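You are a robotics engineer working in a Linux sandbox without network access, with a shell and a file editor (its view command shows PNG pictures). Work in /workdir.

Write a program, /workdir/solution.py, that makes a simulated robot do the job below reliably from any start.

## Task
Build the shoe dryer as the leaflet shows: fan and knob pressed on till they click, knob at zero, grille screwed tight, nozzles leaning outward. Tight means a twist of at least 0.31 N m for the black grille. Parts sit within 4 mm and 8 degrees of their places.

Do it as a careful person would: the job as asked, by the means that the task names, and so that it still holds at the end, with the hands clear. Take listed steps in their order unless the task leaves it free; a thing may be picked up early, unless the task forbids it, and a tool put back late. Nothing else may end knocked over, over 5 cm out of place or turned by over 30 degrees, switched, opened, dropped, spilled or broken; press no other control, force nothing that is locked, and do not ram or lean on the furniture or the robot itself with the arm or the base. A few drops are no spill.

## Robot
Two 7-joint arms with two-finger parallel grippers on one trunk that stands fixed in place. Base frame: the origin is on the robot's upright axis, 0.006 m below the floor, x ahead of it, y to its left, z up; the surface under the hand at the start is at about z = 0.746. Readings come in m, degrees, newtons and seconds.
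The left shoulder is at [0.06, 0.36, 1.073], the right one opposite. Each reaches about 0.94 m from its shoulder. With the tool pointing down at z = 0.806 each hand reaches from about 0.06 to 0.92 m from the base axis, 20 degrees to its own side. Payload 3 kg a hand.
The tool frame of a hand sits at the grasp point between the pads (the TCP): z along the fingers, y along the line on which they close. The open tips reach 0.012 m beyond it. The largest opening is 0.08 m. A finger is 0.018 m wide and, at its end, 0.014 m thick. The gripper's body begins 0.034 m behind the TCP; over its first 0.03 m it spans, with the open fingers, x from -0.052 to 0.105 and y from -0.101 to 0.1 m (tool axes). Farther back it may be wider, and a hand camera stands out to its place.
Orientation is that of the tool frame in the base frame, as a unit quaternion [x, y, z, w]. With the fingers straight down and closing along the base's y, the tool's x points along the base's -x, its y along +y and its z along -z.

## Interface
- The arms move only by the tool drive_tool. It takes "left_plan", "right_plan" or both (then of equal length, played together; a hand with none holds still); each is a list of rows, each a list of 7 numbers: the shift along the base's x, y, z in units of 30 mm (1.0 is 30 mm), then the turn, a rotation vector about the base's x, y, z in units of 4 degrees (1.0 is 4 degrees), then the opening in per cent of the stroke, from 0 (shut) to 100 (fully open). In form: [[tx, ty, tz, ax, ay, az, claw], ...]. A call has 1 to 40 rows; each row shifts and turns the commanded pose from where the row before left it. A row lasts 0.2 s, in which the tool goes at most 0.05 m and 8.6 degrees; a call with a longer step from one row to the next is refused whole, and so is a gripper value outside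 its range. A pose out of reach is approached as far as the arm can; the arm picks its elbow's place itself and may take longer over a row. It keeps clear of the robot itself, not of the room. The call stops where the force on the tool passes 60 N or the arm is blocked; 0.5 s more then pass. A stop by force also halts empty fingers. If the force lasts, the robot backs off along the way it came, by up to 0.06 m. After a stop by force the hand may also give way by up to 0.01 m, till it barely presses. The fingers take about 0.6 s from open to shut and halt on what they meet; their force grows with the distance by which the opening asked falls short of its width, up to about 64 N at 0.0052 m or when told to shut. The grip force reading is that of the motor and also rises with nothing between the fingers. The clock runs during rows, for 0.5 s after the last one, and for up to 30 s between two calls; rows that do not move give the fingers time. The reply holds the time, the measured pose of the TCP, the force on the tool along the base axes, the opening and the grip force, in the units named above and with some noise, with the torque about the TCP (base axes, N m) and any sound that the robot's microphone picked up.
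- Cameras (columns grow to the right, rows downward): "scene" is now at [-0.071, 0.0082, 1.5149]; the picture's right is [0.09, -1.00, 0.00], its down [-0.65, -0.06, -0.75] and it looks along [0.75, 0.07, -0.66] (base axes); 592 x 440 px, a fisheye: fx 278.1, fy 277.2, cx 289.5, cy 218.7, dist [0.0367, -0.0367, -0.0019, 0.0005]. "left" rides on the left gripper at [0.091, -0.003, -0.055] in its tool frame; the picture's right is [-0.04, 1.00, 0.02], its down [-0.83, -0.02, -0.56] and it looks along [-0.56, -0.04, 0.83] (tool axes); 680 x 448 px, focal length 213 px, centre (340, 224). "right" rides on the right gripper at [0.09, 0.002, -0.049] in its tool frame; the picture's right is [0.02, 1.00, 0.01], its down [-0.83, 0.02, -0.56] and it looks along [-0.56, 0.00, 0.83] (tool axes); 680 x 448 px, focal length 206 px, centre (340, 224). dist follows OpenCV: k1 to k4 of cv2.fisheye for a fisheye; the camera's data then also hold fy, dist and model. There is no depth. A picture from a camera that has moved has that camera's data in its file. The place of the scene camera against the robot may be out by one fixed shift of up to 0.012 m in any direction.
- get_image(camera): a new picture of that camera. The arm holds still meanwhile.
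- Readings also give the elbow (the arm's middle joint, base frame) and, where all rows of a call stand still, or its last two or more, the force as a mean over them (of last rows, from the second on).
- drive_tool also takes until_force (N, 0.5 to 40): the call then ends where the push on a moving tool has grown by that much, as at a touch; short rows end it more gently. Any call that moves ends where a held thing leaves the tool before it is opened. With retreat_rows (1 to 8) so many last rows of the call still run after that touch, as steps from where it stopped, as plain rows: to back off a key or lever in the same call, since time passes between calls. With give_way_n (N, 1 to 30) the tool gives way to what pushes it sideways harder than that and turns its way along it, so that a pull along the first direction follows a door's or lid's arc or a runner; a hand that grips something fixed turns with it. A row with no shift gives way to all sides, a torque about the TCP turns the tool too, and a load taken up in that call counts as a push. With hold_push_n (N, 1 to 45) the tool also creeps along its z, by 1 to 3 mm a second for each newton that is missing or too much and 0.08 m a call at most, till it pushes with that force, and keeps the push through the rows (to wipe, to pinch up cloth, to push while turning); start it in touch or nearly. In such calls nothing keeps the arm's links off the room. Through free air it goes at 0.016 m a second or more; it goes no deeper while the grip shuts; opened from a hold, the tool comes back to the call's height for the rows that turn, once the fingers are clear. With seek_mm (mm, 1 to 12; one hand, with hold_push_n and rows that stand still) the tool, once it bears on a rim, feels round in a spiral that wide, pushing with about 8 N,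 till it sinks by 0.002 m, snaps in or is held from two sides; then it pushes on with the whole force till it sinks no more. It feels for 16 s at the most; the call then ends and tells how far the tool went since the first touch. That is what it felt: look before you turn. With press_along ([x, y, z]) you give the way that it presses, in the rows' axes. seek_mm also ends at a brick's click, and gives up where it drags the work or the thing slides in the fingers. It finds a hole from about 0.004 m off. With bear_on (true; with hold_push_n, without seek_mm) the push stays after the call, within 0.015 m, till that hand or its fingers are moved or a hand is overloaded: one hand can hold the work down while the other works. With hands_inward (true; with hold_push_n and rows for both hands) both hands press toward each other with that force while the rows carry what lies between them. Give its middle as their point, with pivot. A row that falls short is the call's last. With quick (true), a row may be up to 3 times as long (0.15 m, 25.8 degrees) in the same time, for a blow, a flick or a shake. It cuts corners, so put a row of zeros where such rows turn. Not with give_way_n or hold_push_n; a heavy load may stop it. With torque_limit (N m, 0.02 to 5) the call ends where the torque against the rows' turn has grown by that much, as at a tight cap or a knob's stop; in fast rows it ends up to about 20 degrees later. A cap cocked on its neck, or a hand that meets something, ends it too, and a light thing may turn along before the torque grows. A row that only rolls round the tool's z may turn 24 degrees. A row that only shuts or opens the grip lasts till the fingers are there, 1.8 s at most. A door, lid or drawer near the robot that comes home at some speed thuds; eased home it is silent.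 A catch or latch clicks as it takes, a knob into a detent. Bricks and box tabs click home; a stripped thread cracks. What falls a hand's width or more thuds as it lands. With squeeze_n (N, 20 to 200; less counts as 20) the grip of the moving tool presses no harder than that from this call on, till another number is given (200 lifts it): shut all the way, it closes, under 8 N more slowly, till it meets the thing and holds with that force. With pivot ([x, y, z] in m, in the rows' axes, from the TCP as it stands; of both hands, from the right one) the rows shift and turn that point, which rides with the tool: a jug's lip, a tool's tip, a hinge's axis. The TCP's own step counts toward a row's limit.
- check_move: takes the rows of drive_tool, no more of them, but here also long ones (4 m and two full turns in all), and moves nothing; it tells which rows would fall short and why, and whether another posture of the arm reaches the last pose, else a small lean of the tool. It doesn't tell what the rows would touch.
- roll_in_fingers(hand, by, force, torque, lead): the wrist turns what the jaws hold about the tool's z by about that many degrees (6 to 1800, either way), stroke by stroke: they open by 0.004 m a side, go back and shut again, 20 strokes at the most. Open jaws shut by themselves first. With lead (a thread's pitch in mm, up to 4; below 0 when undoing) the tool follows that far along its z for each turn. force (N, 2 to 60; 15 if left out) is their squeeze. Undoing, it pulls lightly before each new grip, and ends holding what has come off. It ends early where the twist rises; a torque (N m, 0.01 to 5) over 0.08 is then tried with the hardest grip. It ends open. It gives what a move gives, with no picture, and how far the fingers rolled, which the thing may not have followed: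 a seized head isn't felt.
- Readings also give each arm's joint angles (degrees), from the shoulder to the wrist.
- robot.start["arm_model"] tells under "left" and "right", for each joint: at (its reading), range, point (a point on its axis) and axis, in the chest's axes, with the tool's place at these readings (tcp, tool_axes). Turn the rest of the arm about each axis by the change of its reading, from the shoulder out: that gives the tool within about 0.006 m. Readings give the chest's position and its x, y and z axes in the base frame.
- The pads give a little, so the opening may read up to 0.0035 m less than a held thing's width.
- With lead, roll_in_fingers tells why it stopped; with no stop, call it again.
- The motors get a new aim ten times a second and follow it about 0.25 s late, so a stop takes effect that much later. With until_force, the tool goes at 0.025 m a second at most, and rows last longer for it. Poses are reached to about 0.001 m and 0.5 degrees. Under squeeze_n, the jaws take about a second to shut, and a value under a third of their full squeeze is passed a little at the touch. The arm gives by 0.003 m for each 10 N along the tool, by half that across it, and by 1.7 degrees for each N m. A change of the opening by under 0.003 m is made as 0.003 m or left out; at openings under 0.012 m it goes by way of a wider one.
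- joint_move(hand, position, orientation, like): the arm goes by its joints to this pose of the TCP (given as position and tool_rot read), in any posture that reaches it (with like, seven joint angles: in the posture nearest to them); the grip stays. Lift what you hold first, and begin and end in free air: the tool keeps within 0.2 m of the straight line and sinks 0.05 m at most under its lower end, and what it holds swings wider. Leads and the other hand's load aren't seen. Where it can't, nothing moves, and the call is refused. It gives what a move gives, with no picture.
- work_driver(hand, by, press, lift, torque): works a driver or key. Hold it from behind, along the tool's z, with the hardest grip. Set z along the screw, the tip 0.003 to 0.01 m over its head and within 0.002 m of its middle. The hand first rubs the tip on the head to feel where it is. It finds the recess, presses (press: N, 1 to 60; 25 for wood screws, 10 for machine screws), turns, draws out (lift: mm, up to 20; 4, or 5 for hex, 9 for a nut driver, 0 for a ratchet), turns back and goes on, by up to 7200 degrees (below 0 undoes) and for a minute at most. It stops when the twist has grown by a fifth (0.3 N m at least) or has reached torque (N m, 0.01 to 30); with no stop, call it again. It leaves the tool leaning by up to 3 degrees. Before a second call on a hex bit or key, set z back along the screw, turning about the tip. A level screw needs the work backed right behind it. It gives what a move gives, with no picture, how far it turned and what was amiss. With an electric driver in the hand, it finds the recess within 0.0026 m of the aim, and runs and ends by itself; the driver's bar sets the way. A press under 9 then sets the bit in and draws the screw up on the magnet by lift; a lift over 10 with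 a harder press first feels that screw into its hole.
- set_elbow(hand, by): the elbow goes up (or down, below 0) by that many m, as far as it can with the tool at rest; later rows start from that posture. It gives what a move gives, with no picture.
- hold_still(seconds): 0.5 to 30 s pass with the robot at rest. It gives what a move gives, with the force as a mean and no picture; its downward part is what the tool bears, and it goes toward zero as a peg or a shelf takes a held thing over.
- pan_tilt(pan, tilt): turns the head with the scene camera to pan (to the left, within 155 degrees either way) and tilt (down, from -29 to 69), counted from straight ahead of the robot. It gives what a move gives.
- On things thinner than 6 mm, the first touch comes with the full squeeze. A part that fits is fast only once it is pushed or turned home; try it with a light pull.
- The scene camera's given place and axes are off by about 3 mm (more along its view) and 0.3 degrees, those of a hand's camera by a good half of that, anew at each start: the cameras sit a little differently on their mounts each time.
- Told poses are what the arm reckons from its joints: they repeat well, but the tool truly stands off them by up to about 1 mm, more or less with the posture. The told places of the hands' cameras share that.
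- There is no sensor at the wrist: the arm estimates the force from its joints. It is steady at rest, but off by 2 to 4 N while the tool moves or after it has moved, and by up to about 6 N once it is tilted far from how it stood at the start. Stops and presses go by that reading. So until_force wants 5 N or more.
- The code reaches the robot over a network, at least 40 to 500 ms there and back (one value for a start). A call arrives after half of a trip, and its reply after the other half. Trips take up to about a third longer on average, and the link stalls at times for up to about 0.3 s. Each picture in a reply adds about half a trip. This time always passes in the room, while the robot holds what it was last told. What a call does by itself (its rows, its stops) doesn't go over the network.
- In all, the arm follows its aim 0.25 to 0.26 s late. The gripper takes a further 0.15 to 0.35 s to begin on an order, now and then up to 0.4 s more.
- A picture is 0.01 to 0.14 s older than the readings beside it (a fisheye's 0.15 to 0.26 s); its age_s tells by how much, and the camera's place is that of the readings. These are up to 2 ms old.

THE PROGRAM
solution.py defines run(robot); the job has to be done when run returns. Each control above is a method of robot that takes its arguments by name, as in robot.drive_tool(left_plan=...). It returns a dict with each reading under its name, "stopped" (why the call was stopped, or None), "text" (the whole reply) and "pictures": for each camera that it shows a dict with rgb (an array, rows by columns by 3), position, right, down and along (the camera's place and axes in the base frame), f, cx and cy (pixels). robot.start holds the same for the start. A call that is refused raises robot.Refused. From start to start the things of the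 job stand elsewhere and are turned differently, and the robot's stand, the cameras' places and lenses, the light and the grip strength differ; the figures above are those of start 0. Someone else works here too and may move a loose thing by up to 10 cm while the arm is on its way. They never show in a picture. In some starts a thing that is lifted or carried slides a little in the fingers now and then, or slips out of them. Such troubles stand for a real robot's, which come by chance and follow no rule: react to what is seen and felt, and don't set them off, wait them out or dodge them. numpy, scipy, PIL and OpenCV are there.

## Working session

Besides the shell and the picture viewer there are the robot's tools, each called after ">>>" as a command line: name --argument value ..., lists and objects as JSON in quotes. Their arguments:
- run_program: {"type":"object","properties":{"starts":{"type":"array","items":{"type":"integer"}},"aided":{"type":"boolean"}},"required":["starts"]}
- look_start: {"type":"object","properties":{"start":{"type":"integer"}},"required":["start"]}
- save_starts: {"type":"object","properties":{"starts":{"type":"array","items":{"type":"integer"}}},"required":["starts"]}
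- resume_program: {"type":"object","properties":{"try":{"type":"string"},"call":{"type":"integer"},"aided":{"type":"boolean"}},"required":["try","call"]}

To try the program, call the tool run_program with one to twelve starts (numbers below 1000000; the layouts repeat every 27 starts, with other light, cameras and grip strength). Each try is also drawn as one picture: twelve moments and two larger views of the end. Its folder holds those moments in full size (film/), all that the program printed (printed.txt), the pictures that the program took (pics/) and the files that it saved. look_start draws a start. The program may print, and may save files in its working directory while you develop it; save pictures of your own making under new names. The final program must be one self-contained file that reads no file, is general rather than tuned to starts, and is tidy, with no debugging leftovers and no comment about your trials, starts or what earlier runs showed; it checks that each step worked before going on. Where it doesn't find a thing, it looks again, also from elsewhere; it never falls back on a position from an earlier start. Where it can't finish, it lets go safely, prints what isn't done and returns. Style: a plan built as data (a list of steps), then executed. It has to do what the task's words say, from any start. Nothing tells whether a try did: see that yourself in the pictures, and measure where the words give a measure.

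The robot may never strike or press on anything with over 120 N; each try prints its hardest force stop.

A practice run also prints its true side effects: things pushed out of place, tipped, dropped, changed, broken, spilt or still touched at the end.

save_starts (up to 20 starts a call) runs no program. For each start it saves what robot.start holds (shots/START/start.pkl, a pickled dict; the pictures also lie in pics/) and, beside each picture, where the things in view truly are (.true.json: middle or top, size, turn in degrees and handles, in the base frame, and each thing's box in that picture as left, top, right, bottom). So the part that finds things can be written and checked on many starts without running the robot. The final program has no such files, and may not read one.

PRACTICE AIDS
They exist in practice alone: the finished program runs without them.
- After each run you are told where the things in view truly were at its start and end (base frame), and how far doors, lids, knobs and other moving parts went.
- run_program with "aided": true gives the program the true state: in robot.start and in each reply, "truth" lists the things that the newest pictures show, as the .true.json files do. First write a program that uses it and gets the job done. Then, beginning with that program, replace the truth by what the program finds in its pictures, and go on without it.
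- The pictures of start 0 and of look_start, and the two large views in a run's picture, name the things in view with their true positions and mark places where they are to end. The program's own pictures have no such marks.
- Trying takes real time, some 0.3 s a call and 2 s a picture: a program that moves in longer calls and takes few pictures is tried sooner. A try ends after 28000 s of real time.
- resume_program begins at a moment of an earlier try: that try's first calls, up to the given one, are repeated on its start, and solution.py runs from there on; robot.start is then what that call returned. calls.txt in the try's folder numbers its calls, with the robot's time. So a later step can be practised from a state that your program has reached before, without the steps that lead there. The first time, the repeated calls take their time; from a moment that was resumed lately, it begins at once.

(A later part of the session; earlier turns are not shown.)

>>> run_program --starts '[10,2,4,23,25,1]' --aided true

```text
start 10: the program ran to its end; ended at 1397 s after 885 calls; force stops 1, the hardest at 72 N; side effects: dryer board b hangs over the edge; picture: runs/031_start10/film.png
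truly, at the start (base frame, m): shoe dryer base middle [0.702, 0.073, 0.784], turned -89.0 degrees; short black duct middle [0.739, -0.191, 0.791], turned 92.0 degrees; teal nozzle middle [0.809, 0.446, 0.802], turned -3.0 degrees; short black duct middle [0.772, -0.256, 0.791], turned -69.0 degrees; teal nozzle middle [0.694, 0.418, 0.802], turned -155.0 degrees; long white duct middle [0.83, -0.211, 0.819], turned 77.0 degrees; teal nozzle middle [0.804, 0.28, 0.802], turned -91.0 degrees; long white duct middle [0.744, -0.121, 0.811], turned -133.0 degrees; teal nozzle middle [0.727, 0.282, 0.802], turned -91.0 degrees; yellow charcoal cartridge middle [0.756, -0.325, 0.777], turned -20.0 degrees; yellow charcoal cartridge middle [0.609, -0.31, 0.777], turned -88.0 degrees; blue filter middle [0.533, 0.426, 0.761], turned -146.0 degrees; white fan wheel middle [0.633, -0.208, 0.766], turned -88.0 degrees; black grille middle [0.596, 0.295, 0.77], turned 152.0 degrees; orange timer knob middle [0.606, 0.387, 0.762], turned -24.0 degrees; nozzle board middle [0.681, 0.339, 0.756], turned -91.0 degrees
truly, at the end (base frame, m): shoe dryer base middle [0.923, 0.04, 0.784], turned -13.0 degrees; short black duct middle [0.83, -0.01, 0.839], turned 167.0 degrees; teal nozzle middle [1.029, 0.087, 0.96], turned -13.0 degrees; short black duct middle [0.984, -0.046, 0.839], turned -13.0 degrees; teal nozzle middle [1.068, 0.123, 0.763], turned 140.0 degrees; long white duct middle [1.016, 0.09, 0.867], turned 167.0 degrees; teal nozzle middle [0.849, 0.129, 0.96], turned 168.0 degrees; long white duct middle [0.861, 0.126, 0.867], turned -12.0 degrees; teal nozzle middle [0.786, -0.249, 0.77], turned 48.0 degrees; yellow charcoal cartridge middle [1.0, 0.022, 0.794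], turned -161.0 degrees; yellow charcoal cartridge middle [0.846, 0.058, 0.794], turned -95.0 degrees; blue filter middle [0.923, 0.04, 0.809], turned -117.0 degrees; black grille middle [0.923, 0.04, 0.818], turned -101.0 degrees; orange timer knob middle [0.905, -0.035, 0.81], turned -15.0 degrees; nozzle board middle [0.344, -0.022, 0.756], turned -27.0 degrees
[538] first low nozzle: the base is not where it was
[540] withdrawing: the left arm stopped: stopped in row 2 (left hand): the force on the tool passed its limit at 72 N (the readings are from after the stop); the commanded pose is now the measured one
[566] first low nozzle: the nozzle is not where it was
[628] second low nozzle: no hand can bring the part to its seat
[645] second low nozzle: no hand can bring the part to its seat
[714] second high nozzle: the base is not where it was
[743] second high nozzle: the nozzle is not where it was
[796] second low nozzle: no hand can bring the part to its seat
[813] first low nozzle: no hand can bring the part to its seat
[824] first low nozzle: no hand can bring the part to its seat
[842] first low nozzle: no hand can bring the part to its seat
[859] first low nozzle: no hand can bring the part to its seat
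[877] first low nozzle: no hand can bring the part to its seat
[885] Not done: first low nozzle, second low nozzle
[885] time 1397.0 cpu 130

start 2: the program ran to its end; ended at 1235 s after 817 calls; force stops 0; side effects: dryer board b was pushed out of place; picture: runs/031_start2/film.png
truly, at the start (base frame, m): shoe dryer base middle [0.743, 0.02, 0.781], turned -101.0 degrees; short black duct middle [0.825, -0.32, 0.787], turned 129.0 degrees; teal nozzle middle [0.953, 0.311, 0.798], turned 67.0 degrees; short black duct middle [0.717, -0.293, 0.787], turned -156.0 degrees; teal nozzle middle [0.883, 0.368, 0.798], turned 163.0 degrees; long white duct middle [0.818, -0.206, 0.815], turned 110.0 degrees; teal nozzle middle [0.909, 0.209, 0.798], turned -113.0 degrees; long white duct middle [0.775, -0.376, 0.815], turned -160.0 degrees; teal nozzle middle [0.84, 0.239, 0.798], turned -114.0 degrees; yellow charcoal cartridge middle [0.778, -0.308, 0.773], turned -41.0 degrees; yellow charcoal cartridge middle [0.597, -0.319, 0.773], turned -102.0 degrees; blue filter middle [0.76, 0.408, 0.757], turned 70.0 degrees; white fan wheel middle [0.646, -0.225, 0.763], turned -102.0 degrees; black grille middle [0.658, 0.233, 0.764], turned -139.0 degrees; orange timer knob middle [0.798, 0.281, 0.758], turned 140.0 degrees; duct board middle [0.711, -0.277, 0.752], turned -102.0 degrees
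truly, at the end (base frame, m): shoe dryer base middle [0.682, -0.012, 0.781], turned -113.0 degrees; short black duct middle [0.649, 0.089, 0.835], turned 66.0 degrees; teal nozzle middle [0.654, 0.101, 0.902], turned 66.0 degrees; short black duct middle [0.586, -0.057, 0.835], turned -113.0 degrees; teal nozzle middle [0.581, -0.069, 0.902], turned -113.0 degrees; long white duct middle [0.715, -0.113, 0.863], turned -113.0 degrees; teal nozzle middle [0.711, -0.125, 0.957], turned -113.0 degrees; long white duct middle [0.778, 0.033, 0.863], turned 66.0 degrees; teal nozzle middle [0.783, 0.045, 0.957], turned 67.0 degrees; yellow charcoal cartridge middle [0.651, -0.086, 0.79], turned -25.0 degrees; yellow charcoal cartridge middle [0.714, 0.061, 0.79], turned 155.0 degrees; blue filter middle [0.682, -0.012, 0.805], turned 22.0 degrees; black grille middle [0.682, -0.012, 0.814], turned 98.0 degrees; orange timer knob middle [0.611, 0.019, 0.806], turned -118.0 degrees
[378] second cartridge: the cartridge is turned another way than it seemed
[430] second cartridge: the cartridge is turned another way than it seemed
[751] second low nozzle: the base is not where it was
[817] The shoe dryer is built.
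[817] time 1234.4 cpu 92

start 4: the program ran to its end; ended at 1568 s after 1116 calls; force stops 0; side effects: none; picture: runs/031_start4/film.png
truly, at the start (base frame, m): shoe dryer base middle [0.749, -0.088, 0.773], turned -104.0 degrees; short black duct middle [0.824, -0.321, 0.78], turned 104.0 degrees; teal nozzle middle [0.935, 0.241, 0.791], turned 82.0 degrees; short black duct middle [0.695, -0.412, 0.78], turned -105.0 degrees; teal nozzle middle [0.862, 0.251, 0.791], turned 82.0 degrees; long white duct middle [0.768, -0.391, 0.808], turned 6.0 degrees; teal nozzle middle [0.921, 0.133, 0.791], turned -98.0 degrees; long white duct middle [0.768, -0.287, 0.808], turned -55.0 degrees; teal nozzle middle [0.798, 0.154, 0.791], turned 124.0 degrees; yellow charcoal cartridge middle [0.644, -0.491, 0.746], turned 161.0 degrees; yellow charcoal cartridge middle [0.559, -0.381, 0.765], turned -109.0 degrees; blue filter middle [0.722, 0.333, 0.749], turned -60.0 degrees; white fan wheel middle [0.62, -0.29, 0.754], turned -109.0 degrees; black grille middle [0.662, 0.117, 0.755], turned 56.0 degrees; orange timer knob middle [0.804, 0.221, 0.75], turned -94.0 degrees; nozzle board middle [0.811, 0.203, 0.744], turned -98.0 degrees
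truly, at the end (base frame, m): shoe dryer base middle [0.706, -0.076, 0.773], turned -105.0 degrees; short black duct middle [0.614, -0.137, 0.83], turned 75.0 degrees; teal nozzle middle [0.61, -0.15, 0.898], turned -105.0 degrees; short black duct middle [0.657, 0.022, 0.83], turned -105.0 degrees; teal nozzle middle [0.802, -0.003, 0.956], turned 74.0 degrees; long white duct middle [0.754, -0.175, 0.858], turned 75.0 degrees; teal nozzle middle [0.661, 0.034, 0.898], turned 75.0 degrees; long white duct middle [0.798, -0.015, 0.858], turned 75.0 degrees; teal nozzle middle [0.751, -0.187, 0.956], turned -105.0 degrees; yellow charcoal cartridge middle [0.684, -0.155, 0.783], turned 166.0 degrees; yellow charcoal cartridge middle [0.727, 0.004, 0.783], turned -58.0 degrees; blue filter middle [0.707, -0.076, 0.798], turned -90.0 degrees; black grille middle [0.706, -0.076, 0.808], turned 89.0 degrees; orange timer knob middle [0.629, -0.055, 0.799], turned -105.0 degrees
[85] fan: the fan is not where it was
[556] first high nozzle: the right arm stopped: stopped in row 5 (right hand): the held thing left the tool; the commanded pose is now the measured one
[559] withdrawing: the part has left the fingers
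[630] second high nozzle: the part has left the fingers
[667] second high nozzle: the nozzle is not where it was
[787] second short duct: the fingers met something on the way down
[816] second short duct: the fingers met something on the way down
[835] second short duct: no hand can bring the part to its seat
[864] second short duct: the fingers met something on the way down
[889] second short duct: the right arm stopped: stopped in row 1 (right hand): the arm was blocked (forearm on something outside); the commanded pose is now the measured one
[918] second short duct: the fingers met something on the way down
[1116] The shoe dryer is built.
[1116] time 1567.7 cpu 130

start 23: the program ran to its end; ended at 1054 s after 731 calls; force stops 0; side effects: none; picture: runs/031_start23/film.png
truly, at the start (base frame, m): shoe dryer base middle [0.659, 0.297, 0.79], turned -80.0 degrees; short black duct middle [0.709, 0.101, 0.796], turned -86.0 degrees; teal nozzle middle [0.749, 0.654, 0.807], turned 99.0 degrees; short black duct middle [0.729, -0.013, 0.796], turned 108.0 degrees; teal nozzle middle [0.618, 0.697, 0.807], turned -105.0 degrees; long white duct middle [0.859, -0.165, 0.768], turned 177.0 degrees; teal nozzle middle [0.769, 0.506, 0.807], turned 91.0 degrees; long white duct middle [0.799, -0.167, 0.768], turned -168.0 degrees; teal nozzle middle [0.693, 0.533, 0.807], turned -83.0 degrees; yellow charcoal cartridge middle [0.817, -0.109, 0.762], turned -177.0 degrees; yellow charcoal cartridge middle [0.625, -0.064, 0.782], turned -80.0 degrees; blue filter middle [0.46, 0.675, 0.761], turned -116.0 degrees; white fan wheel middle [0.635, 0.048, 0.77], turned -80.0 degrees; black grille middle [0.489, 0.494, 0.771], turned -6.0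 degrees; orange timer knob middle [0.648, 0.582, 0.765], turned -179.0 degrees; nozzle board middle [0.644, 0.584, 0.758], turned -83.0 degrees
truly, at the end (base frame, m): shoe dryer base middle [0.659, 0.297, 0.79], turned -80.0 degrees; short black duct middle [0.601, 0.2, 0.848], turned -79.0 degrees; teal nozzle middle [0.604, 0.187, 0.918], turned -80.0 degrees; short black duct middle [0.57, 0.366, 0.848], turned 99.0 degrees; teal nozzle middle [0.715, 0.407, 0.977], turned 100.0 degrees; long white duct middle [0.717, 0.393, 0.877], turned -80.0 degrees; teal nozzle middle [0.568, 0.38, 0.918], turned 99.0 degrees; long white duct middle [0.748, 0.227, 0.877], turned -79.0 degrees; teal nozzle middle [0.75, 0.213, 0.977], turned -80.0 degrees; yellow charcoal cartridge middle [0.674, 0.213, 0.799], turned -127.0 degrees; yellow charcoal cartridge middle [0.643, 0.38, 0.799], turned -120.0 degrees; blue filter middle [0.659, 0.297, 0.816], turned -134.0 degrees; black grille middle [0.659, 0.297, 0.825], turned 28.0 degrees; orange timer knob middle [0.578, 0.282, 0.817], turned -79.0 degrees
[654] first low nozzle: the fingers met something on the way down
[731] The shoe dryer is built.
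[731] time 1054.4 cpu 112

start 25: the program ran to its end; ended at 1292 s after 756 calls; force stops 1, the hardest at 74 N; side effects: dryer board b was pushed out of place; picture: runs/031_start25/film.png
truly, at the start (base frame, m): shoe dryer base middle [0.646, 0.284, 0.77], turned -81.0 degrees; short black duct middle [0.779, 0.012, 0.777], turned -50.0 degrees; teal nozzle middle [0.711, 0.676, 0.789], turned 111.0 degrees; short black duct middle [0.794, 0.106, 0.777], turned 137.0 degrees; teal nozzle middle [0.644, 0.651, 0.789], turned 111.0 degrees; long white duct middle [0.851, -0.05, 0.805], turned -173.0 degrees; teal nozzle middle [0.752, 0.568, 0.789], turned -69.0 degrees; long white duct middle [0.832, -0.186, 0.744], turned -179.0 degrees; teal nozzle middle [0.684, 0.542, 0.789], turned -69.0 degrees; yellow charcoal cartridge middle [0.856, 0.06, 0.755], turned 69.0 degrees; yellow charcoal cartridge middle [0.612, -0.091, 0.762], turned -80.0 degrees; blue filter middle [0.473, 0.607, 0.747], turned -110.0 degrees; white fan wheel middle [0.622, 0.017, 0.752], turned -80.0 degrees; black grille middle [0.42, 0.489, 0.747], turned -80.0 degrees; orange timer knob middle [0.579, 0.622, 0.748], turned 63.0 degrees; duct board middle [0.704, -0.008, 0.741], turned -80.0 degrees
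truly, at the end (base frame, m): shoe dryer base middle [0.745, 0.297, 0.77], turned -62.0 degrees; short black duct middle [0.779, 0.012, 0.777], turned -50.0 degrees; teal nozzle middle [0.432, 0.169, 0.764], turned -29.0 degrees; short black duct middle [0.278, 0.076, 0.769], turned -17.0 degrees; teal nozzle middle [0.338, 0.379, 0.752], turned 77.0 degrees; long white duct middle [0.77, 0.402, 0.855], turned 118.0 degrees; teal nozzle middle [0.519, 0.025, 0.798], turned -155.0 degrees; long white duct middle [0.846, 0.258, 0.855], turned -62.0 degrees; teal nozzle middle [0.593, 0.475, 0.752], turned 135.0 degrees; yellow charcoal cartridge middle [0.783, 0.224, 0.78], turned -82.0 degrees; yellow charcoal cartridge middle [0.706, 0.369, 0.78], turned -91.0 degrees; blue filter middle [0.744, 0.296, 0.795], turned -136.0 degrees; black grille middle [0.745, 0.297, 0.804], turned 114.0 degrees; orange timer knob middle [0.675, 0.26, 0.796], turned -62.0 degrees
[513] first high nozzle: the part meets no seat
[542] first high nozzle: the nozzle is not where it was
[589] first high nozzle: the base is not where it was
[637] first high nozzle: the base is not where it was
[668] first high nozzle: the nozzle is not where it was
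[720] first high nozzle: the base is not where it was
[751] first high nozzle: the nozzle is not where it was
[756] Not done: first high nozzle, second high nozzle, first short duct, second short duct, first low nozzle, second low nozzle
[756] time 1291.6 cpu 126

start 1: the program ran to its end; ended at 1892 s after 1048 calls; force stops 2, the hardest at 272 N; side effects: dryer nozzle2 on the floor; dryer board b was pushed out of place; picture: runs/031_start1/film.png
truly, at the start (base frame, m): shoe dryer base middle [0.712, 0.096, 0.776], turned -96.0 degrees; short black duct middle [0.751, -0.176, 0.783], turned 138.0 degrees; teal nozzle middle [0.893, 0.447, 0.795], turned 79.0 degrees; short black duct middle [0.726, -0.101, 0.783], turned 34.0 degrees; teal nozzle middle [0.824, 0.502, 0.794], turned 38.0 degrees; long white duct middle [0.806, -0.097, 0.811], turned -168.0 degrees; teal nozzle middle [0.845, 0.313, 0.794], turned 151.0 degrees; long white duct middle [0.76, -0.309, 0.803], turned 166.0 degrees; teal nozzle middle [0.754, 0.371, 0.794], turned 102.0 degrees; yellow charcoal cartridge middle [0.84, -0.288, 0.762], turned -135.0 degrees; yellow charcoal cartridge middle [0.587, -0.238, 0.769], turned -96.0 degrees; blue filter middle [0.634, 0.498, 0.754], turned 166.0 degrees; white fan wheel middle [0.625, -0.139, 0.758], turned -96.0 degrees; black grille middle [0.614, 0.368, 0.762], turned -109.0 degrees; orange timer knob middle [0.723, 0.437, 0.755], turned 87.0 degrees; duct board middle [0.695, -0.184, 0.748], turned -96.0 degrees
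truly, at the end (base frame, m): shoe dryer base middle [0.66, 0.027, 0.78], turned -111.0 degrees; short black duct middle [0.624, 0.128, 0.832], turned 69.0 degrees; teal nozzle middle [0.876, 0.169, 0.847], turned 37.0 degrees; short black duct middle [0.566, -0.02, 0.838], turned 69.0 degrees; teal nozzle middle [0.694, -0.078, 0.96], turned -111.0 degrees; long white duct middle [0.87, 0.381, 0.751], turned -21.0 degrees; long white duct middle [0.698, -0.07, 0.866], turned -111.0 degrees; teal nozzle middle [0.562, -0.029, 0.905], turned -112.0 degrees; yellow charcoal cartridge middle [0.631, -0.047, 0.793], turned -53.0 degrees; yellow charcoal cartridge middle [0.688, 0.101, 0.786], turned -134.0 degrees; blue filter middle [0.661, 0.028, 0.805], turned 128.0 degrees; black grille middle [0.66, 0.028, 0.814], turned 79.0 degrees; orange timer knob middle [0.588, 0.055, 0.806], turned -109.0 degrees
[224] knob: the part does not sit in the fingers as it should
[225] withdrawing: the part has left the fingers
[268] knob: the part has left the fingers
[705] second low nozzle: the part has left the fingers
[833] knob: the left arm stopped: stopped in row 1 (left hand): the force on the tool passed its limit at 69 N (the readings are from after the stop); the commanded pose is now the measured one
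[967] knob: the left arm stopped: stopped in row 7 (left hand): the force on the tool passed its limit at 272 N (the readings are from after the stop); the commanded pose is now the measured one
[998] knob: the knob is turned another way than it seemed
[1011] knob: the knob is not where it was
[1041] knob: the right arm stopped: stopped in row 1 (right hand): the arm was blocked (hand on something outside); the commanded pose is now the measured one
[1048] Not done: knob, first cartridge, second cartridge, first long duct, second long duct, first high nozzle, second high nozzle, first short duct, second short duct, first low nozzle, second low nozzle
[1048] time 1891.8 cpu 373
```

```bash
cd /workdir/dev; grep -n '!!\|== STEP\|ROUTE\|GROUND' ../runs/031_start10/log.txt | cut -c1-170 | head -50
```

```text
1:== STEP fan 0 call 0 t 0 cpu 0
79:  ROUTE fan [ 633.  -208.1  766.7] pick right g195 lean0 insert right g195 lean0
156:== STEP filter 0 call 118 t 179.0 cpu 35
157:  ROUTE filter [531.5 425.4 762.6] pick left g13 lean10 insert left g13 lean10
193:== STEP grille 0 call 140 t 206.2 cpu 37
194:  ROUTE grille [594.6 295.3 770. ] pick left g5 lean0 insert left g5 lean0
275:== STEP knob 0 call 197 t 311.1 cpu 39
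276:  ROUTE knob [604.2 386.6 763.5] pick left g124 lean10 insert left g124 lean10
349:== STEP first cartridge 0 call 251 t 369.1 cpu 41
350:  ROUTE cartridge [ 608.7 -310.6  777.3] pick right g174 lean10 insert right g174 lean10
419:== STEP second cartridge 0 call 306 t 429.3 cpu 43
420:  ROUTE cartridge [ 756.1 -325.2  776.4] pick right g94 lean0 insert right g94 lean0
465:== STEP first long duct 0 call 337 t 466.4 cpu 45
466:  ROUTE long duct [ 744.  -121.7  811.6] pick left g97 lean15 insert left g97 lean15
512:== STEP second long duct 0 call 369 t 512.2 cpu 48
513:  ROUTE long duct [ 830.3 -210.9  818.8] pick right g99 lean5 insert right g99 lean5
555:== STEP first high nozzle 0 call 397 t 549.7 cpu 49
556:  ROUTE nozzle [807.6 446.5 802.5] pick left g13 lean15 insert left g13 lean15
602:== STEP second high nozzle 0 call 427 t 591.5 cpu 51
603:  ROUTE nozzle [693.5 417.8 802.6] pick left g67 lean0 insert left g67 lean0
643:== STEP first short duct 0 call 451 t 623.3 cpu 52
644:  ROUTE short duct [ 739.  -191.   791.2] pick right g161 lean0 insert right g161 lean0
690:== STEP second short duct 0 call 483 t 665.6 cpu 53
691:  ROUTE short duct [ 771.8 -256.4  791.1] pick right g114 lean0 insert right g114 lean0
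726:== STEP first low nozzle 0 call 504 t 692.3 cpu 54
727:  ROUTE nozzle [725.8 282.5 803.4] pick left g98 lean5 insert left g98 lean5
753:      GROUND FOLLOWS
772:!! first low nozzle: the base is not where it was
773:== STEP first low nozzle 1 call 538 t 756.7 cpu 56
776:!! withdrawing: the left arm stopped: stopped in row 2 (left hand): the force on the tool passed its limit at 72 N (the readings are from after the stop); the command
814:  ROUTE nozzle [803.3 281.  803.3] pick left g16 lean0 insert left g16 lean0
820:!! first low nozzle: the nozzle is not where it was
821:== STEP first low nozzle 2 call 566 t 801.2 cpu 59
845:  ROUTE nozzle [431.6  70.2 806.9] pick right g67 lean0 insert right g67 lean0
871:      GROUND FOLLOWS
880:      GROUND FOLLOWS
910:== STEP second low nozzle 0 call 628 t 926.2 cpu 65
911:!! second low nozzle: no hand can bring the part to its seat
912:== STEP second low nozzle 1 call 628 t 926.2 cpu 75
940:!! second low nozzle: no hand can bring the part to its seat
941:== STEP second low nozzle 2 call 645 t 961.4 cpu 79
992:== STEP second high nozzle 0 call 670 t 1008.5 cpu 87
993:  ROUTE base [728.   22.7 786. ] draw left g47 lean65
1029:  ROUTE nozzle [471.9 138.9 802.1] pick left g16 lean0 insert left g16 lean0
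1048:      GROUND FOLLOWS
1065:!! second high nozzle: the base is not where it was
1066:== STEP second high nozzle 1 call 714 t 1092.8 cpu 90
1096:  ROUTE nozzle [432.3  69.4 815.8] pick left g65 lean10 insert left g65 lean10
1103:!! second high nozzle: the nozzle is not where it was
1104:== STEP second high nozzle 2 call 743 t 1146.5 cpu 95
```

View /workdir/runs/031_start10/film.png

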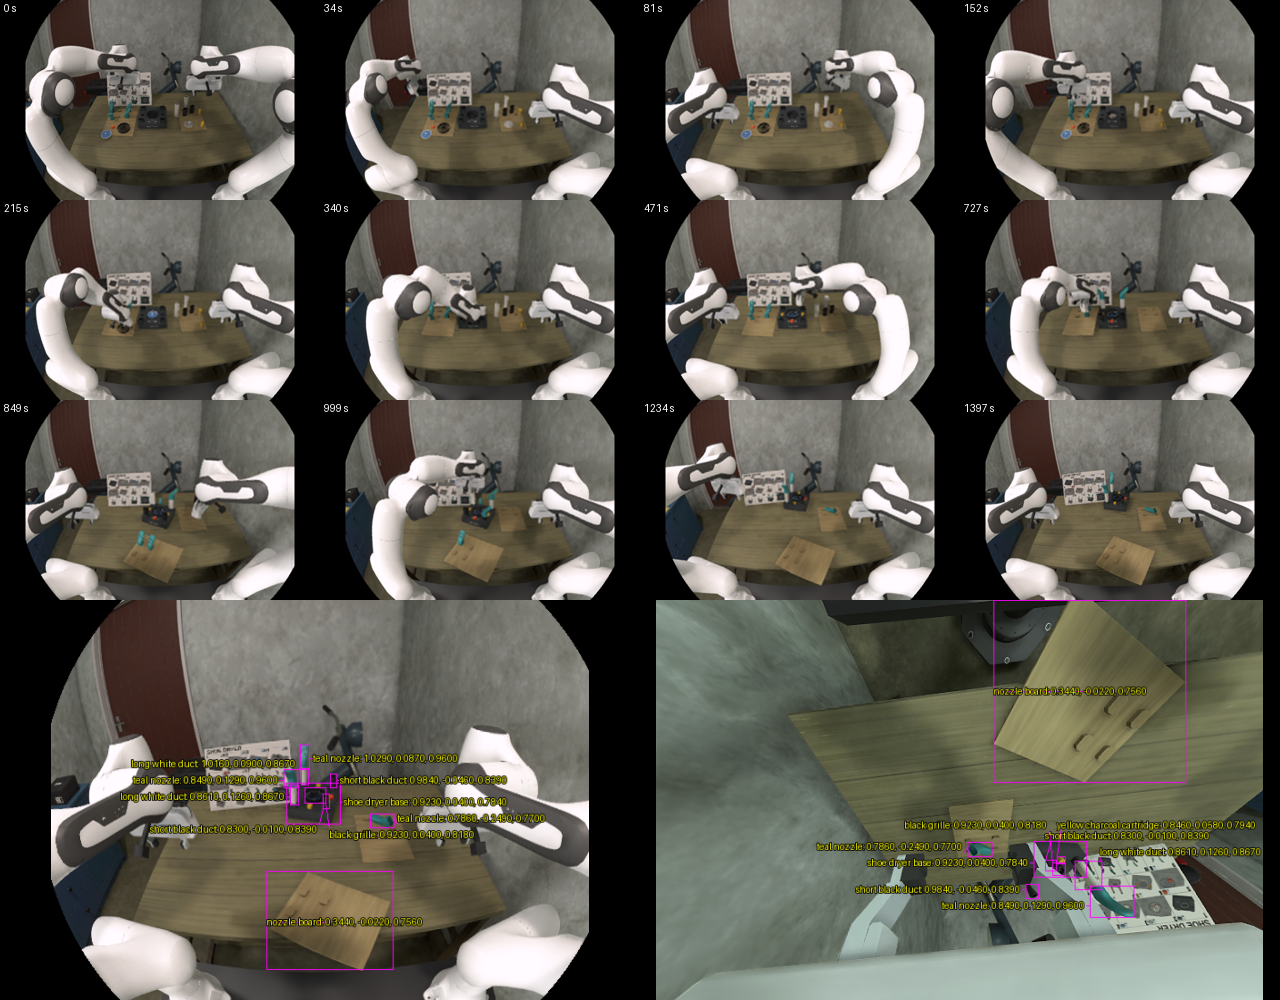

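```bash
cd /workdir/dev; sed -n 740,780p ../runs/031_start10/log.txt | sed -E 's/ +/ /g' | cut -c1-170; for s in 2 4 23 25 1; do echo == $s; grep -n '!!\|GROUND' ../runs/031_start$s/log.txt | cut -c1-120; done
```

```text
 517 img left approach/watch/look
 follow nozzle 0.71 [ 0.4 0.7 -0.1 0. 0. -0.1] err [-0.9 1.1 1.3] yaw 0 tilt 0.0/0 
 518 t712 L approach/reach/drive 1 [ 0.5 0.8 -17.2] -> [725.9 266.8 869.7] F [0.6 0.7 0.3] Tz 0.0 w52.1 E14
 519 t714 L approach/lower/drive 7 [ 0. 0. -30.4] until_force=6 -> [726. 266.9 839. ] F [0.6 1.5 1.9] Tz 0.04 w52.1 E17
 short -0.0
 520 img left approach/watch/look
 follow nozzle 0.63 [-0.2 -0.3 -0.2 0.1 0.1 -0.6] err [-1.1 0.8 1.1] yaw -0 tilt 0.2/0 
 521 t716 L take_hold/close_on/grip 1 [0. 0. 0.] -> [726. 266.8 839.2] F [0.9 1.5 1.7] Tz 0.06 w40.9 E17
 522 img left pick/watch/look
 held nozzle 0.6 0.62 [-0. -0.1 0. 0. 0. 0.2] err [-0.2 0.7 1.1] yaw -0 tilt 0.2/0
 523 t718 L pick/reach/drive 3 [-0. -0.1 16.1] -> [726.1 266.6 855. ] F [ 0.1 2.1 -6.3] Tz -0.03 w40.9 E16
 524 img left pick/watch/look
 held nozzle 0.47 0.63 [-0.5 0.5 -0.1 -0.1 -0. 0.6] err [0.1 1.9 1. ] yaw -1 tilt 0.2/4
 GROUND FOLLOWS
 525 t727 L pick/rock/drive 40 [ 1.8 0. -2.3] -> [727.3 267.2 852.6] F [ 2. 2. -2.4] Tz 0.22 w40.9 E16
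 526 t735 L pick/rock/drive 40 [ 1.5 -0. -0. ] -> [728.8 267.4 852.9] F [ 0.9 0. -3. ] Tz 0.2 w40.9 E14
 527 t744 L pick/rock/drive 40 [ 1.5 -0. 0.1] -> [730.5 266.9 852.8] F [ 0.7 -0.2 -3.9] Tz -0.02 w40.9 E18
 528 t746 L pick/rock/drive 7 [-4.9 0. 0.2] -> [725.1 266.9 852.9] F [ 2.2 0.3 -4.4] Tz 0.02 w40.9 E18
 529 img left pick/watch/look
 held nozzle 0.45 0.65 [-0.5 0.3 -0.1 -0.1 -0. 0.1] err [-0.9 2. 2.1] yaw -1 tilt 0.2/4
 530 t748 L pick/reach/drive 2 [ 0.4 -0.2 6.1] -> [725.8 266.9 859. ] F [ 2. 1.4 -5. ] Tz -0.01 w40.9 E16
 531 img left pick/watch/look
 held nozzle 0.46 0.63 [-4.9 -0.7 2.3 0.5 -3.3 -0.2] err [-0.4 -0.5 0.9] yaw -1 tilt 3.3/5
 532 t750 L carry/travel/drive 6 [ -0.1 0.1 135.2] -> [725.6 267. 994.2] F [ 0.5 1.3 -5. ] Tz 0.05 w40.9 E12
 533 t752 L carry/travel/drive 8 [ -25.2 -156.8 23.1] -> [ 701.7 109.3 1021.7] F [0.5 3.6 3.9] Tz 0.17 w40.9 E8
 534 t754 L carry/travel/drive 5 [ -68. -143.1 -24.2] -> [631.7 -34. 991.5] F [-1.1 1.3 -3.9] Tz -0.01 w40.9 E2
 535 t755 L travel/reach/drive 1 [ 2. 0.2 -9.3] -> [632.9 -34. 987.6] F [-6.6 1.1 4. ] Tz 0.09 w40.9 E2
 536 t756 L travel/reach/drive 1 [ 0.8 0.2 -5.4] -> [634.1 -34.4 986.2] F [-9.2 1.9 8.8] Tz 0.36 w40.9 E3
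 537 t757 L travel/reach/drive 1 [-0.4 0.6 -4. ] -> [634.4 -34.4 985.9] F [-9.6 2.5 14.8] Tz 0.41 w40.9 E2
 538 img left insert/watch/look
 held nozzle 0.4 0.65 [-12.1 2.2 4.8 -1.3 -9.6 0.4] err [-1.1 -0.9 -0.5] yaw -3 tilt 10.2/11
 follow base 0.05 [0. 0. 0. 0. 0. 0.] err [-26.1 50.6 1.8] yaw 23 tilt 0.1/0 LOST
!! first low nozzle: the base is not where it was
== STEP first low nozzle 1 call 538 t 756.7 cpu 56
 539 t759 L carry/travel/drive 5 [-85.8 38.3 -61. ] -> [553.5 4. 944.8] F [-5.9 6.7 53.2] Tz -0.2 w40.9 E9
 540 t760 L carry/travel/drive 5 [-106.8 57.9 -78.5] -> [554.2 3.8 944.8] F [ 0.1 1.2 -0.5] Tz 0.0 w41.0 E10 stops so far: 1, the hardest at 72 N stopped in row 2 (left h
!! withdrawing: the left arm stopped: stopped in row 2 (left hand): the force on the tool passed its limit at 72 N (the readings are from after the stop); the commanded p
 541 t762 L fly/travel/drive 6 [-23.8 161.6 106.2] -> [ 529.8 166. 1048.9] F [ 0.9 0.1 -5.1] Tz 0.01 w41.0 E6 stops so far: 1, the hardest at 72 N
 542 t764 L fly/travel/drive 5 [-82.5 132.4 46.2] -> [ 447.5 298. 1095.6] F [ 1.1 0.7 -4.6] Tz -0.02 w41.0 E47 stops so far: 1, the hardest at 72 N
 543 t766 L fly/travel/drive 4 [-107.4 84.9 -3.1] -> [ 340.8 382.3 1091.9] F [ 2.2 -1.4 -4.9] Tz 0.07 w41.0 E86 stops so far: 1, the hardest at 72 N
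 544 t768 L travel/reach/drive 1 [-0.2 0.2 -2.1] -> [ 339.8 383.2 1090.9] F [ 2.5 1. -4.3] Tz -0.04 w41.0 E87 stops so far: 1, the hardest at 72 N
== 2
515:!! second cartridge: the cartridge is turned another way than it seemed
579:!! second cartridge: the cartridge is turned another way than it seemed
703:      GROUND FOLLOWS
1051:!! second low nozzle: the base is not where it was
1166:!! The shoe dryer is built.
1167:!! time 1234.4 cpu 92
== 4
111:!! fan: the fan is not where it was
768:!! first high nozzle: the right arm stopped: stopped in row 5 (right hand): the held thing left the tool; the comman
773:!! withdrawing: the part has left the fingers
875:!! second high nozzle: the part has left the fingers
927:!! second high nozzle: the nozzle is not where it was
1099:!! second short duct: the fingers met something on the way down
1138:!! second short duct: the fingers met something on the way down
1162:!! second short duct: no hand can bring the part to its seat
1201:!! second short duct: the fingers met something on the way down
1233:!! second short duct: the right arm stopped: stopped in row 1 (right hand): the arm was blocked (forearm on somethi
1272:!! second short duct: the fingers met something on the way down
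1592:!! The shoe dryer is built.
1593:!! time 1567.7 cpu 130
== 23
923:!! first low nozzle: the fingers met something on the way down
1055:!! The shoe dryer is built.
1056:!! time 1054.4 cpu 112
== 25
698:      GROUND FOLLOWS
724:!! first high nozzle: the part meets no seat
768:!! first high nozzle: the nozzle is not where it was
836:      GROUND FOLLOWS
843:!! first high nozzle: the base is not where it was
899:      GROUND FOLLOWS
915:!! first high nozzle: the base is not where it was
961:!! first high nozzle: the nozzle is not where it was
1026:      GROUND FOLLOWS
1043:!! first high nozzle: the base is not where it was
1089:!! first high nozzle: the nozzle is not where it was
1095:!! Not done: first high nozzle, second high nozzle, first short duct, second short duct, first low nozzle, second l
1096:!! time 1291.6 cpu 126
== 1
314:!! knob: the part does not sit in the fingers as it should
317:!! withdrawing: the part has left the fingers
368:!! knob: the part has left the fingers
929:      GROUND FOLLOWS
938:      GROUND FOLLOWS
948:      GROUND FOLLOWS
958:      GROUND FOLLOWS
968:      GROUND FOLLOWS
978:      GROUND FOLLOWS
988:      GROUND FOLLOWS
1002:!! second low nozzle: the part has left the fingers
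1210:!! knob: the left arm stopped: stopped in row 1 (left hand): the force on the tool passed its limit at 69 N (the re
1414:!! knob: the left arm stopped: stopped in row 7 (left hand): the force on the tool passed its limit at 272 N (the r
1476:!! knob: the knob is turned another way than it seemed
1493:!! knob: the knob is not where it was
1542:!! knob: the right arm stopped: stopped in row 1 (right hand): the arm was blocked (hand on something outside); the
1550:!! Not done: knob, first cartridge, second cartridge, first long duct, second long duct, first high nozzle, second 
1551:!! time 1891.8 cpu 373
```

```bash
cd /workdir/dev; ls -t | head -20; ls ../runs | tail -16; cat x1.py | head -60; echo -----; cat x2.py | head -60; grep -h SURVEY ../runs/0[23]*/log.txt | cut -c1-40 | wc -l; for d in ../runs/0*; do s=$(grep -h -m1 SURVEY $d/log.txt 2>/dev/null | cut -c1-22); [ -n "$s" ] && echo $(basename $d) $s $(grep -c GROUND $d/log.txt); done | sort -t_ -k2 | awk '{printf "%s %s g%s | ", $1,$4,$5} END{print ""}'
```

```text
main.py
x2.py
r.py
truths.py
t9.py
t8.py
t7.py
t6.py
t5.py
t4.py
t3.py
t2.py
t12.py
t11.py
t10.py
t1.py
hook.py
x1.py
ev.py
e1.py
023_start23
023_start25
023_start4
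024_start10
025_start10
026_start10
027_start10
028_start10
029_start10
030_start10
031_start1
031_start10
031_start2
031_start23
031_start25
031_start4

def run(robot):
    rig = Rig(_Rec(robot)); h='right'
    def st(tag):
        r=rig.reading; _print(tag, r['time_s'], rig.pose(h)[:3,3], r[h+'_joint angles'], np.array(r[h+'_elbow'])*1000, 'mine', posture(h, rig.pose(h))[0])
    st('start')
    for poses in ([shift(z=30)@rig.pose(h)], [shift(x=900)@rig.pose(h)], [shift(y=450)@rig.pose(h)]):
        P=np.array([rig.aim[h],*poses]); o=robot.check_move(**rig.rows(h, way(P[:-1],P[1:]))); _print('CHECK', {k:v for k,v in o.items() if k!='pictures'})
    T=Terrain([],800); park=shift(340,-310,1090)@DOWN
    rig.travel('left', shift(340,310,1090)@DOWN, T)
    def jm(pose, like):
        rig.call('joint_move', hand=h, position=(pose[:3,3]/1000).tolist(), orientation=Rotation.from_matrix(pose[:3,:3]).as_quat().tolist(), like=like); rig.aim[h]=rig.pose(h)
    rig.raise_elbow=lambda hand: None
    A=shift(600,50,1000)@turn(z=100)@DOWN; B=shift(480,-250,1050)@turn(z=-110)@turn(y=165)
    rig.travel(h,A,T); st('A'); rig.travel(h,park,T); st('park')
    rig.call('set_elbow',hand=h,by=0.2); st('set 0.2')
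    jm(park,[10,-50,0,158,0,70,10]); st('jm in place')
    rig.travel(h,B,T); st('B'); jm(park,[10,-50,0,158,0,70,10]); st('jm park')
    rig.travel(h,A,T); st('A'); q=posture(h,A)[0]; jm(A,np.insert(q,2,0).tolist()); st('jm A'); jm(park,[10,-50,0,158,0,70,10]); st('jm park')
    rig.travel(h,B,T); st('B'); rig.travel(h,park,T); st('park')
    jm(park,[-10,-50,20,158,20,70,-10]); st('jm inward')
    rig.travel(h,B,T); st('B'); rig.travel(h,park,T); st('park')
-----

def run(robot):
    rig = Rig(_Rec(robot)); h='left'; rig.asked[h]=0
    def st(tag):
        o=rig.call('get_image',camera='scene'); T=o['truth']; o2=rig.call('get_image',camera=h); T=T+o2['truth']
        n=min((x for x in T if 'teal' in x['name']),key=lambda x:norm(np.array(x['centre'][:2])*1000-(727,282))); b=[x for x in T if 'nozzle board' in x['name']]
        _print(tag, rig.pose(h)[:3,3], rig.force(h), rig.reading[h+'_torque'], n['foot_top_z'], n['tilt'], n['yaw'], b and (b[0]['centre'],b[0]['tilt'],b[0]['yaw']))
    s=rig.pose(h); foot=shift(726.5,282.5,756)
    def at(z=0,**k): return shift(z=z)@foot@turn(**k)@inv(foot)@s
    st('start')
    rig.drive(h, at(16), pace=6); st('up')
    for a in range(3):
        rig.call('hold_still',seconds=20); st('wait')
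    rig.lower(h, s, 6); st('down')
    rig.drive(h, at(16), pace=6)
    for a in (6,6,6):
        rig.drive(h, *[at(16,y=a),at(16,y=-a)]*2, at(16), pace=0.7); st(a)
    rig.lower(h, s, 6); st('down')
25
021_start0 0.9775 g0 | 019_start0 0.9782 g0 | 031_start1 0.9227 g7 | 021_start1 0.9231 g0 | 014_start10 0.9236 g0 | 023_start10 0.9239 g21 | 031_start10 0.9239 g4 | 021_start10 0.9241 g0 | 013_start10 0.9242 g0 | 015_start10 0.9243 g0 | 020_start12 0.9289 g0 | 021_start13 0.9566 g0 | 023_start14 0.9685 g0 | 019_start19 0.9308 g0 | 020_start19 0.9308 g0 | 014_start19 0.9309 g0 | 021_start19 0.9309 g0 | 015_start19 0.9322 g0 | 023_start2 0.9282 g0 | 031_start2 0.9282 g1 | 021_start2 0.9283 g0 | 021_start22 0.9499 g0 | 031_start23 0.9870 g0 | 021_start24 0.9706 g0 | 031_start25 0.9498 g4 | 019_start26 0.9782 g0 | 015_start26 0.9794 g0 | 031_start4 0.9600 g0 | 023_start4 0.9603 g0 | 021_start4 0.9611 g0 | 021_start5 0.9937 g0 | 021_start6 0.9526 g0 | 020_start8 0.9314 g0 | 021_start9 0.9484 g0 | 
```

```bash
cd /workdir/runs; for r in 024 025 026 027 028 029 030; do echo "== $r"; head -c 2200 ${r}_start10/printed.txt | cut -c1-170; done; ls 027_start10; ls ../dev/*.bak ../src/ 2>/dev/null
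```

```text
== 024
start [726.5 271.9 825.1] [ 1.9  0.9 -0.4] [-0.16, 0.21, 0.02] [0.755, 0.85] 0 -91.0 ([0.681, 0.339, 0.756], 0, -91.0)
x4 [726.5 266.6 828.6] [ 2.8  2.8 -3.3] [-0.75, 0.36, 0.02] [0.758, 0.854] 0 -91.0 ([0.681, 0.334, 0.759], 1, -91.0)
x-4 [726.3 276.6 830.8] [ 2.  -0.7 -1.4] [0.29, -0.01, 0.04] [0.759, 0.856] 2 -91.0 ([0.681, 0.341, 0.76], 1, -91.0)
lift [726.3 271.9 841.5] [ 1.5  1.8 -4.9] [-0.56, 0.04, 0.06] [0.771, 0.866] 0 -91.0 ([0.681, 0.339, 0.771], 2, -91.0)
y4 [730.9 272.5 830.5] [ 0.4  0.2 -3.4] [-0.2, -0.22, 0.16] [0.758, 0.856] 4 -91.0 ([0.681, 0.339, 0.761], 1, -91.0)
y-4 [722.  272.5 830.9] [ 2.2  0.7 -4. ] [-0.14, 0.29, 0.18] [0.759, 0.857] 3 -91.0 ([0.68, 0.339, 0.76], 1, -91.0)
lift [726.3 271.5 841. ] [ 0.8  1.3 -7.1] [-0.5, -0.17, -0.03] [0.77, 0.866] 1 -91.0 ([0.681, 0.337, 0.769], 2, -91.0)
x9 [726.6 260.6 827.3] [ 1.5  3.1 -3. ] [-0.59, 0.3, 0.03] [0.756, 0.852] 1 -91.0 ([0.682, 0.329, 0.756], 0, -91.0)
x-9 [726.5 282.6 831.6] [ 2.  -1.8 -1. ] [0.43, -0.11, 0.12] [0.759, 0.857] 3 -91.0 ([0.681, 0.346, 0.758], 1, -91.0)
lift [726.3 272.2 840.2] [ 1.1  0.6 -4.5] [-0.28, -0.05, -0.06] [0.769, 0.867] 2 -90.0 ([0.681, 0.341, 0.77], 3, -90.0)
y9 [737.3 271.5 829.1] [ 0.8  1.3 -1. ] [-0.24, -0.38, 0.23] [0.756, 0.856] 9 -90.0 ([0.682, 0.338, 0.758], 0, -90.0)
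y-9 [715.2 272.5 829.9] [ 3.1  0.4 -2.4] [-0.05, 0.54, 0.09] [0.756, 0.857] 8 -91.0 ([0.679, 0.339, 0.757], 0, -91.0)
lift [725.6 271.7 840.9] [ 0.6 -0.1 -6.1] [-0.31, -0.13, 0.04] [0.769, 0.865] 1 -91.0 ([0.68, 0.338, 0.771], 4, -91.0)
== 025
start [726.6 271.9 825.4] [ 1.9  0.9 -0.4] [-0.16, 0.21, 0.02] [0.755, 0.85] 0 -91.0 ([0.681, 0.339, 0.756], 0, -91.0)
3 [725.6 272.  828.2] [ 0.6  0.8 -4.1] [-0.19, -0.16, 0.08] [0.758, 0.853] 1 -91.0 ([0.681, 0.338, 0.758], 1, -91.0)
6 [726.8 272.3 834.8] [-0.1  2.6 -5.1] [-0.63, -0.23, 0.05] [0.763, 0.859] 1 -91.0 ([0.681, 0.338, 0.765], 1, -91.0)
9 [727.2 271.2 835.9] [ 1.7  1.1 -6. ] [-0.47, 0.07, 0.09] [0.765, 0.861] 1 -91.0 ([0.682, 0.337, 0.764], 1, -91.0)
12 [727.1 271.8 838.4] [ 1.5  1.3 -5.1] [-0.49, -0.01, 0.03] [0.767, 0.864] 1 -91.0 ([0.682, 0.337, 0.766], 2, -91.0)
15 [726.7 271.4 841.8] [-0.1  1.1 -5.8] [-0.46, -0.14, 0.06] [0.769, 0.866] 2 -91.0 ([0.681, 0.337, 0.767], 2, -91.0)
16 [727.1 272.2 843.4] [ 0.4  0.1 -5. ] [-0.22, -0.02, 0.21] [0.771, 0.869] 2 -91.0 ([0.682, 0.336, 0.768], 3, -91.0)
lift [727.3 271.7 847.3] [ 1.8  0.2 -6.1] [-0.28, 0.0, 0.04] [0.775, 0.873] 2 -91.0 ([0.682, 0.335, 0.771], 4, -91.0)
== 026
start [726.6 271.9 825.4] [ 1.9  0.9 -0.4] [-0.16, 0.21, 0.02] [0.755, 0.85] 0 -91.0 ([0.681, 0.339, 0.756], 0, -91.0)
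8 [736.4 271.5 830.1] [-1.5  1.2  1.8] [-0.31, -0.79, 0.2] [0.757, 0.857] 7 -91.0 ([0.683, 0.338, 0.762], 2, -91.0)
14 [744.2 271.5 832.4] [-0.9 -1.8  8.9] [-0.09, -1.23, 0.04] [0.758, 0.861] 13 -91.0 ([0.684, 0.338, 0.765], 3, -91.0)
19 [751.5 272.2 836.7] [-9.9 -2.2 22.5] [-0.17, -1.67, 0.26] [0.762, 0.867] 18 -91.0 ([0.685, 0.339, 0.773], 6, -91.0)
24 [763.3 272.2 839.7] [-14.1   2.4  42.5] [-0.34, -2.73, 0.4] [0.766, 0.871] 22 -91.0 ([0.694, 0.339, 0.779], 8, -91.0)
28 [771.  273.  840.6] [1.5 1.2 1.2] [-0.54, -0.65, -0.01] [0.767, 0.872] 22 -91.0 ([0.7, 0.34, 0.78], 9, -91.0)
lift [768.  271.3 844.9] [ 8.2 -0.5  9.4] [-0.33, -1.59, 0.16] [0.771, 0.877] 26 -90.0 ([0.693, 0.337, 0.788], 12, -91.0)
lift [715.2 272.3 840.9] [ 3.   1.  -3.3] [-0.23, 0.31, 0.08] [0.768, 0.867] 4 -91.0 ([0.666, 0.339, 0.764], 3, -91.0)
== 027
start [726.6 271.9 825.4] [ 1.9  0.9 -0.4] [-0.16, 0.21, 0.02] [0.755, 0.85] 0 -91.0 ([0.681, 0.339, 0.756], 0, -91.0)
up [726.3 272.5 841.2] [ 2.6  1.6 -4.6] [-0.44, 0.01, 0.07] [0.77, 0.866] 1 -91.0 ([0.681, 0.338, 0.77], 2, -91.0)
2 [726.4 271.5 841.5] [ 0.5  0.9 -5. ] [-0.44, -0.05, 0.06] [0.77, 0.867] 1 -91.0 ([0.681, 0.337, 0.768], 3, -91.0)
2 [726.1 272.  841.9] [ 0.6  0.4 -6.3] [-0.27, 0.01, 0.1] [0.77, 0.867] 2 -91.0 ([0.681, 0.336, 0.767], 3, -91.0)
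3.5 [726.8 272.2 840.8] [ 1.4  1.9 -5.1] [-0.3, 0.06, -0.01] [0.769, 0.867] 2 -91.0 ([0.682, 0.336, 0.766], 3, -91.0)
3.5 [726.4 272.  841.2] [ 0.8  0.6 -4.7] [-0.29, -0.01, -0.04] [0.768, 0.867] 3 -91.0 ([0.68, 0.335, 0.765], 3, -91.0)
== 028
start [726.6 271.9 825.4] [ 1.9  0.9 -0.4] [-0.16, 0.21, 0.02] [0.755, 0.85] 0 -91.0 ([0.681, 0.339, 0.756], 0, -91.0)
up [726.4 272.5 841.2] [ 2.7  1.6 -4.7] [-0.41, 0.01, 0.06] [0.77, 0.866] 1 -91.0 ([0.681, 0.338, 0.77], 2, -91.0)
8 [726.  272.  840.9] [-0.6  1.7 -5.1] [-0.48, -0.33, 0.14] [0.768, 0.867] 3 -91.0 ([0.681, 0.335, 0.768], 3, -91.0)
8 [726.1 272.  841.4] [ 1.   1.9 -6.2] [-0.59, -0.17, -0.01] [0.768, 0.867] 4 -91.0 ([0.681, 0.334, 0.767], 4, -91.0)
8 [725.9 271.7 840.6] [ 0.8  0.9 -5.3] [-0.38, -0.11, 0.08] [0.767, 0.868] 5 -91.0 ([0.681, 0.333, 0.766], 4, -91.0)
8 [725.9 271.  841.5] [ 0.6  1.2 -4.5] [-0.4, -0.16, 0.05] [0.767, 0.868] 5 -91.0 ([0.681, 0.333, 0.766], 3, -91.0)
8 [726.1 272.1 841.2] [ 0.4 -0.1 -5. ] [-0.27, -0.17, 0.2] [0.767, 0.868] 5 -91.0 ([0.681, 0.333, 0.765], 3, -91.0)
== 029
[542] first low nozzle: the part does not come off its peg
Traceback (most recent call last):
  File "solution.py", line 1811, in run
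    _run(_Rec(robot))
    ~~~~^^^^^^^^^^^^^
  File "solution.py", line 1717, in run
    job.run()
    ~~~~~~~^^
  File "solution.py", line 1260, in run
    self.prepare(step, setbacks[step])
    ~~~~~~~~~~~~^^^^^^^^^^^^^^^^^^^^^^
  File "solution.py", line 1821, in _prep
    if setbacks > 0: raise SystemError('stop')
                     ^^^^^^^^^^^^^^^^^^^^^^^^^
SystemError: stop
== 030
start [726.6 271.9 825.4] [ 1.9  0.9 -0.4] [-0.16, 0.21, 0.02] [0.755, 0.85] 0 -91.0 ([0.681, 0.339, 0.756], 0, -91.0)
up [726.3 272.5 841.2] [ 2.6  1.6 -4.6] [-0.44, 0.01, 0.07] [0.77, 0.866] 1 -91.0 ([0.681, 0.338, 0.77], 2, -91.0)
wait [726.8 271.8 841.4] [ 1.4  0.6 -4.9] [-0.27, 0.06, 0.01] [0.77, 0.867] 2 -91.0 ([0.681, 0.337, 0.767], 3, -91.0)
wait [726.9 271.8 841.1] [ 3.3  1.3 -5.5] [-0.2, 0.2, -0.01] [0.769, 0.867] 3 -91.0 ([0.681, 0.335, 0.765], 3, -91.0)
wait [726.9 271.8 841.2] [ 3.2  1.4 -5.2] [-0.14, 0.18, -0.03] [0.768, 0.867] 3 -91.0 ([0.681, 0.335, 0.764], 3, -91.0)
down [726.6 272.3 832. ] [ 1.1  0.5 -3.7] [-0.18, 0.09, 0.03] [0.761, 0.857] 1 -90.0 ([0.681, 0.338, 0.758], 0, -90.0)
6 [726.5 271.5 842.2] [ 0.1  1.2 -2.4] [-0.16, -0.08, 0.2] [0.77, 0.867] 2 -91.0 ([0.682, 0.336, 0.764], 3, -91.0)
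6 [726.4 271.9 840.7] [ 0.7  1.4 -3.3] [-0.12, 0.01, 0.14] [0.769, 0.866] 2 -91.0 ([0.681, 0.336, 0.762], 2, -91.0)
6 [726.6 272.  840.5] [ 0.   1.3 -0.1] [-0.18, -0.15, 0.19] [0.769, 0.866] 2 -91.0 ([0.681, 0.336, 0.756], 0, -91.0)
down [726.4 271.6 835.4] [ 1.9 -1.   0.1] [0.06, 0.21, 0.03] [0.763, 0.861] 2 -91.0 ([0.681, 0.336, 0.756], 0, -91.0)
calls.txt
film
film.png
log.txt
pics
printed.txt
rec.pkl
solution.py
../src/:
p1.py
p2.py
p3.py
p4.py
```

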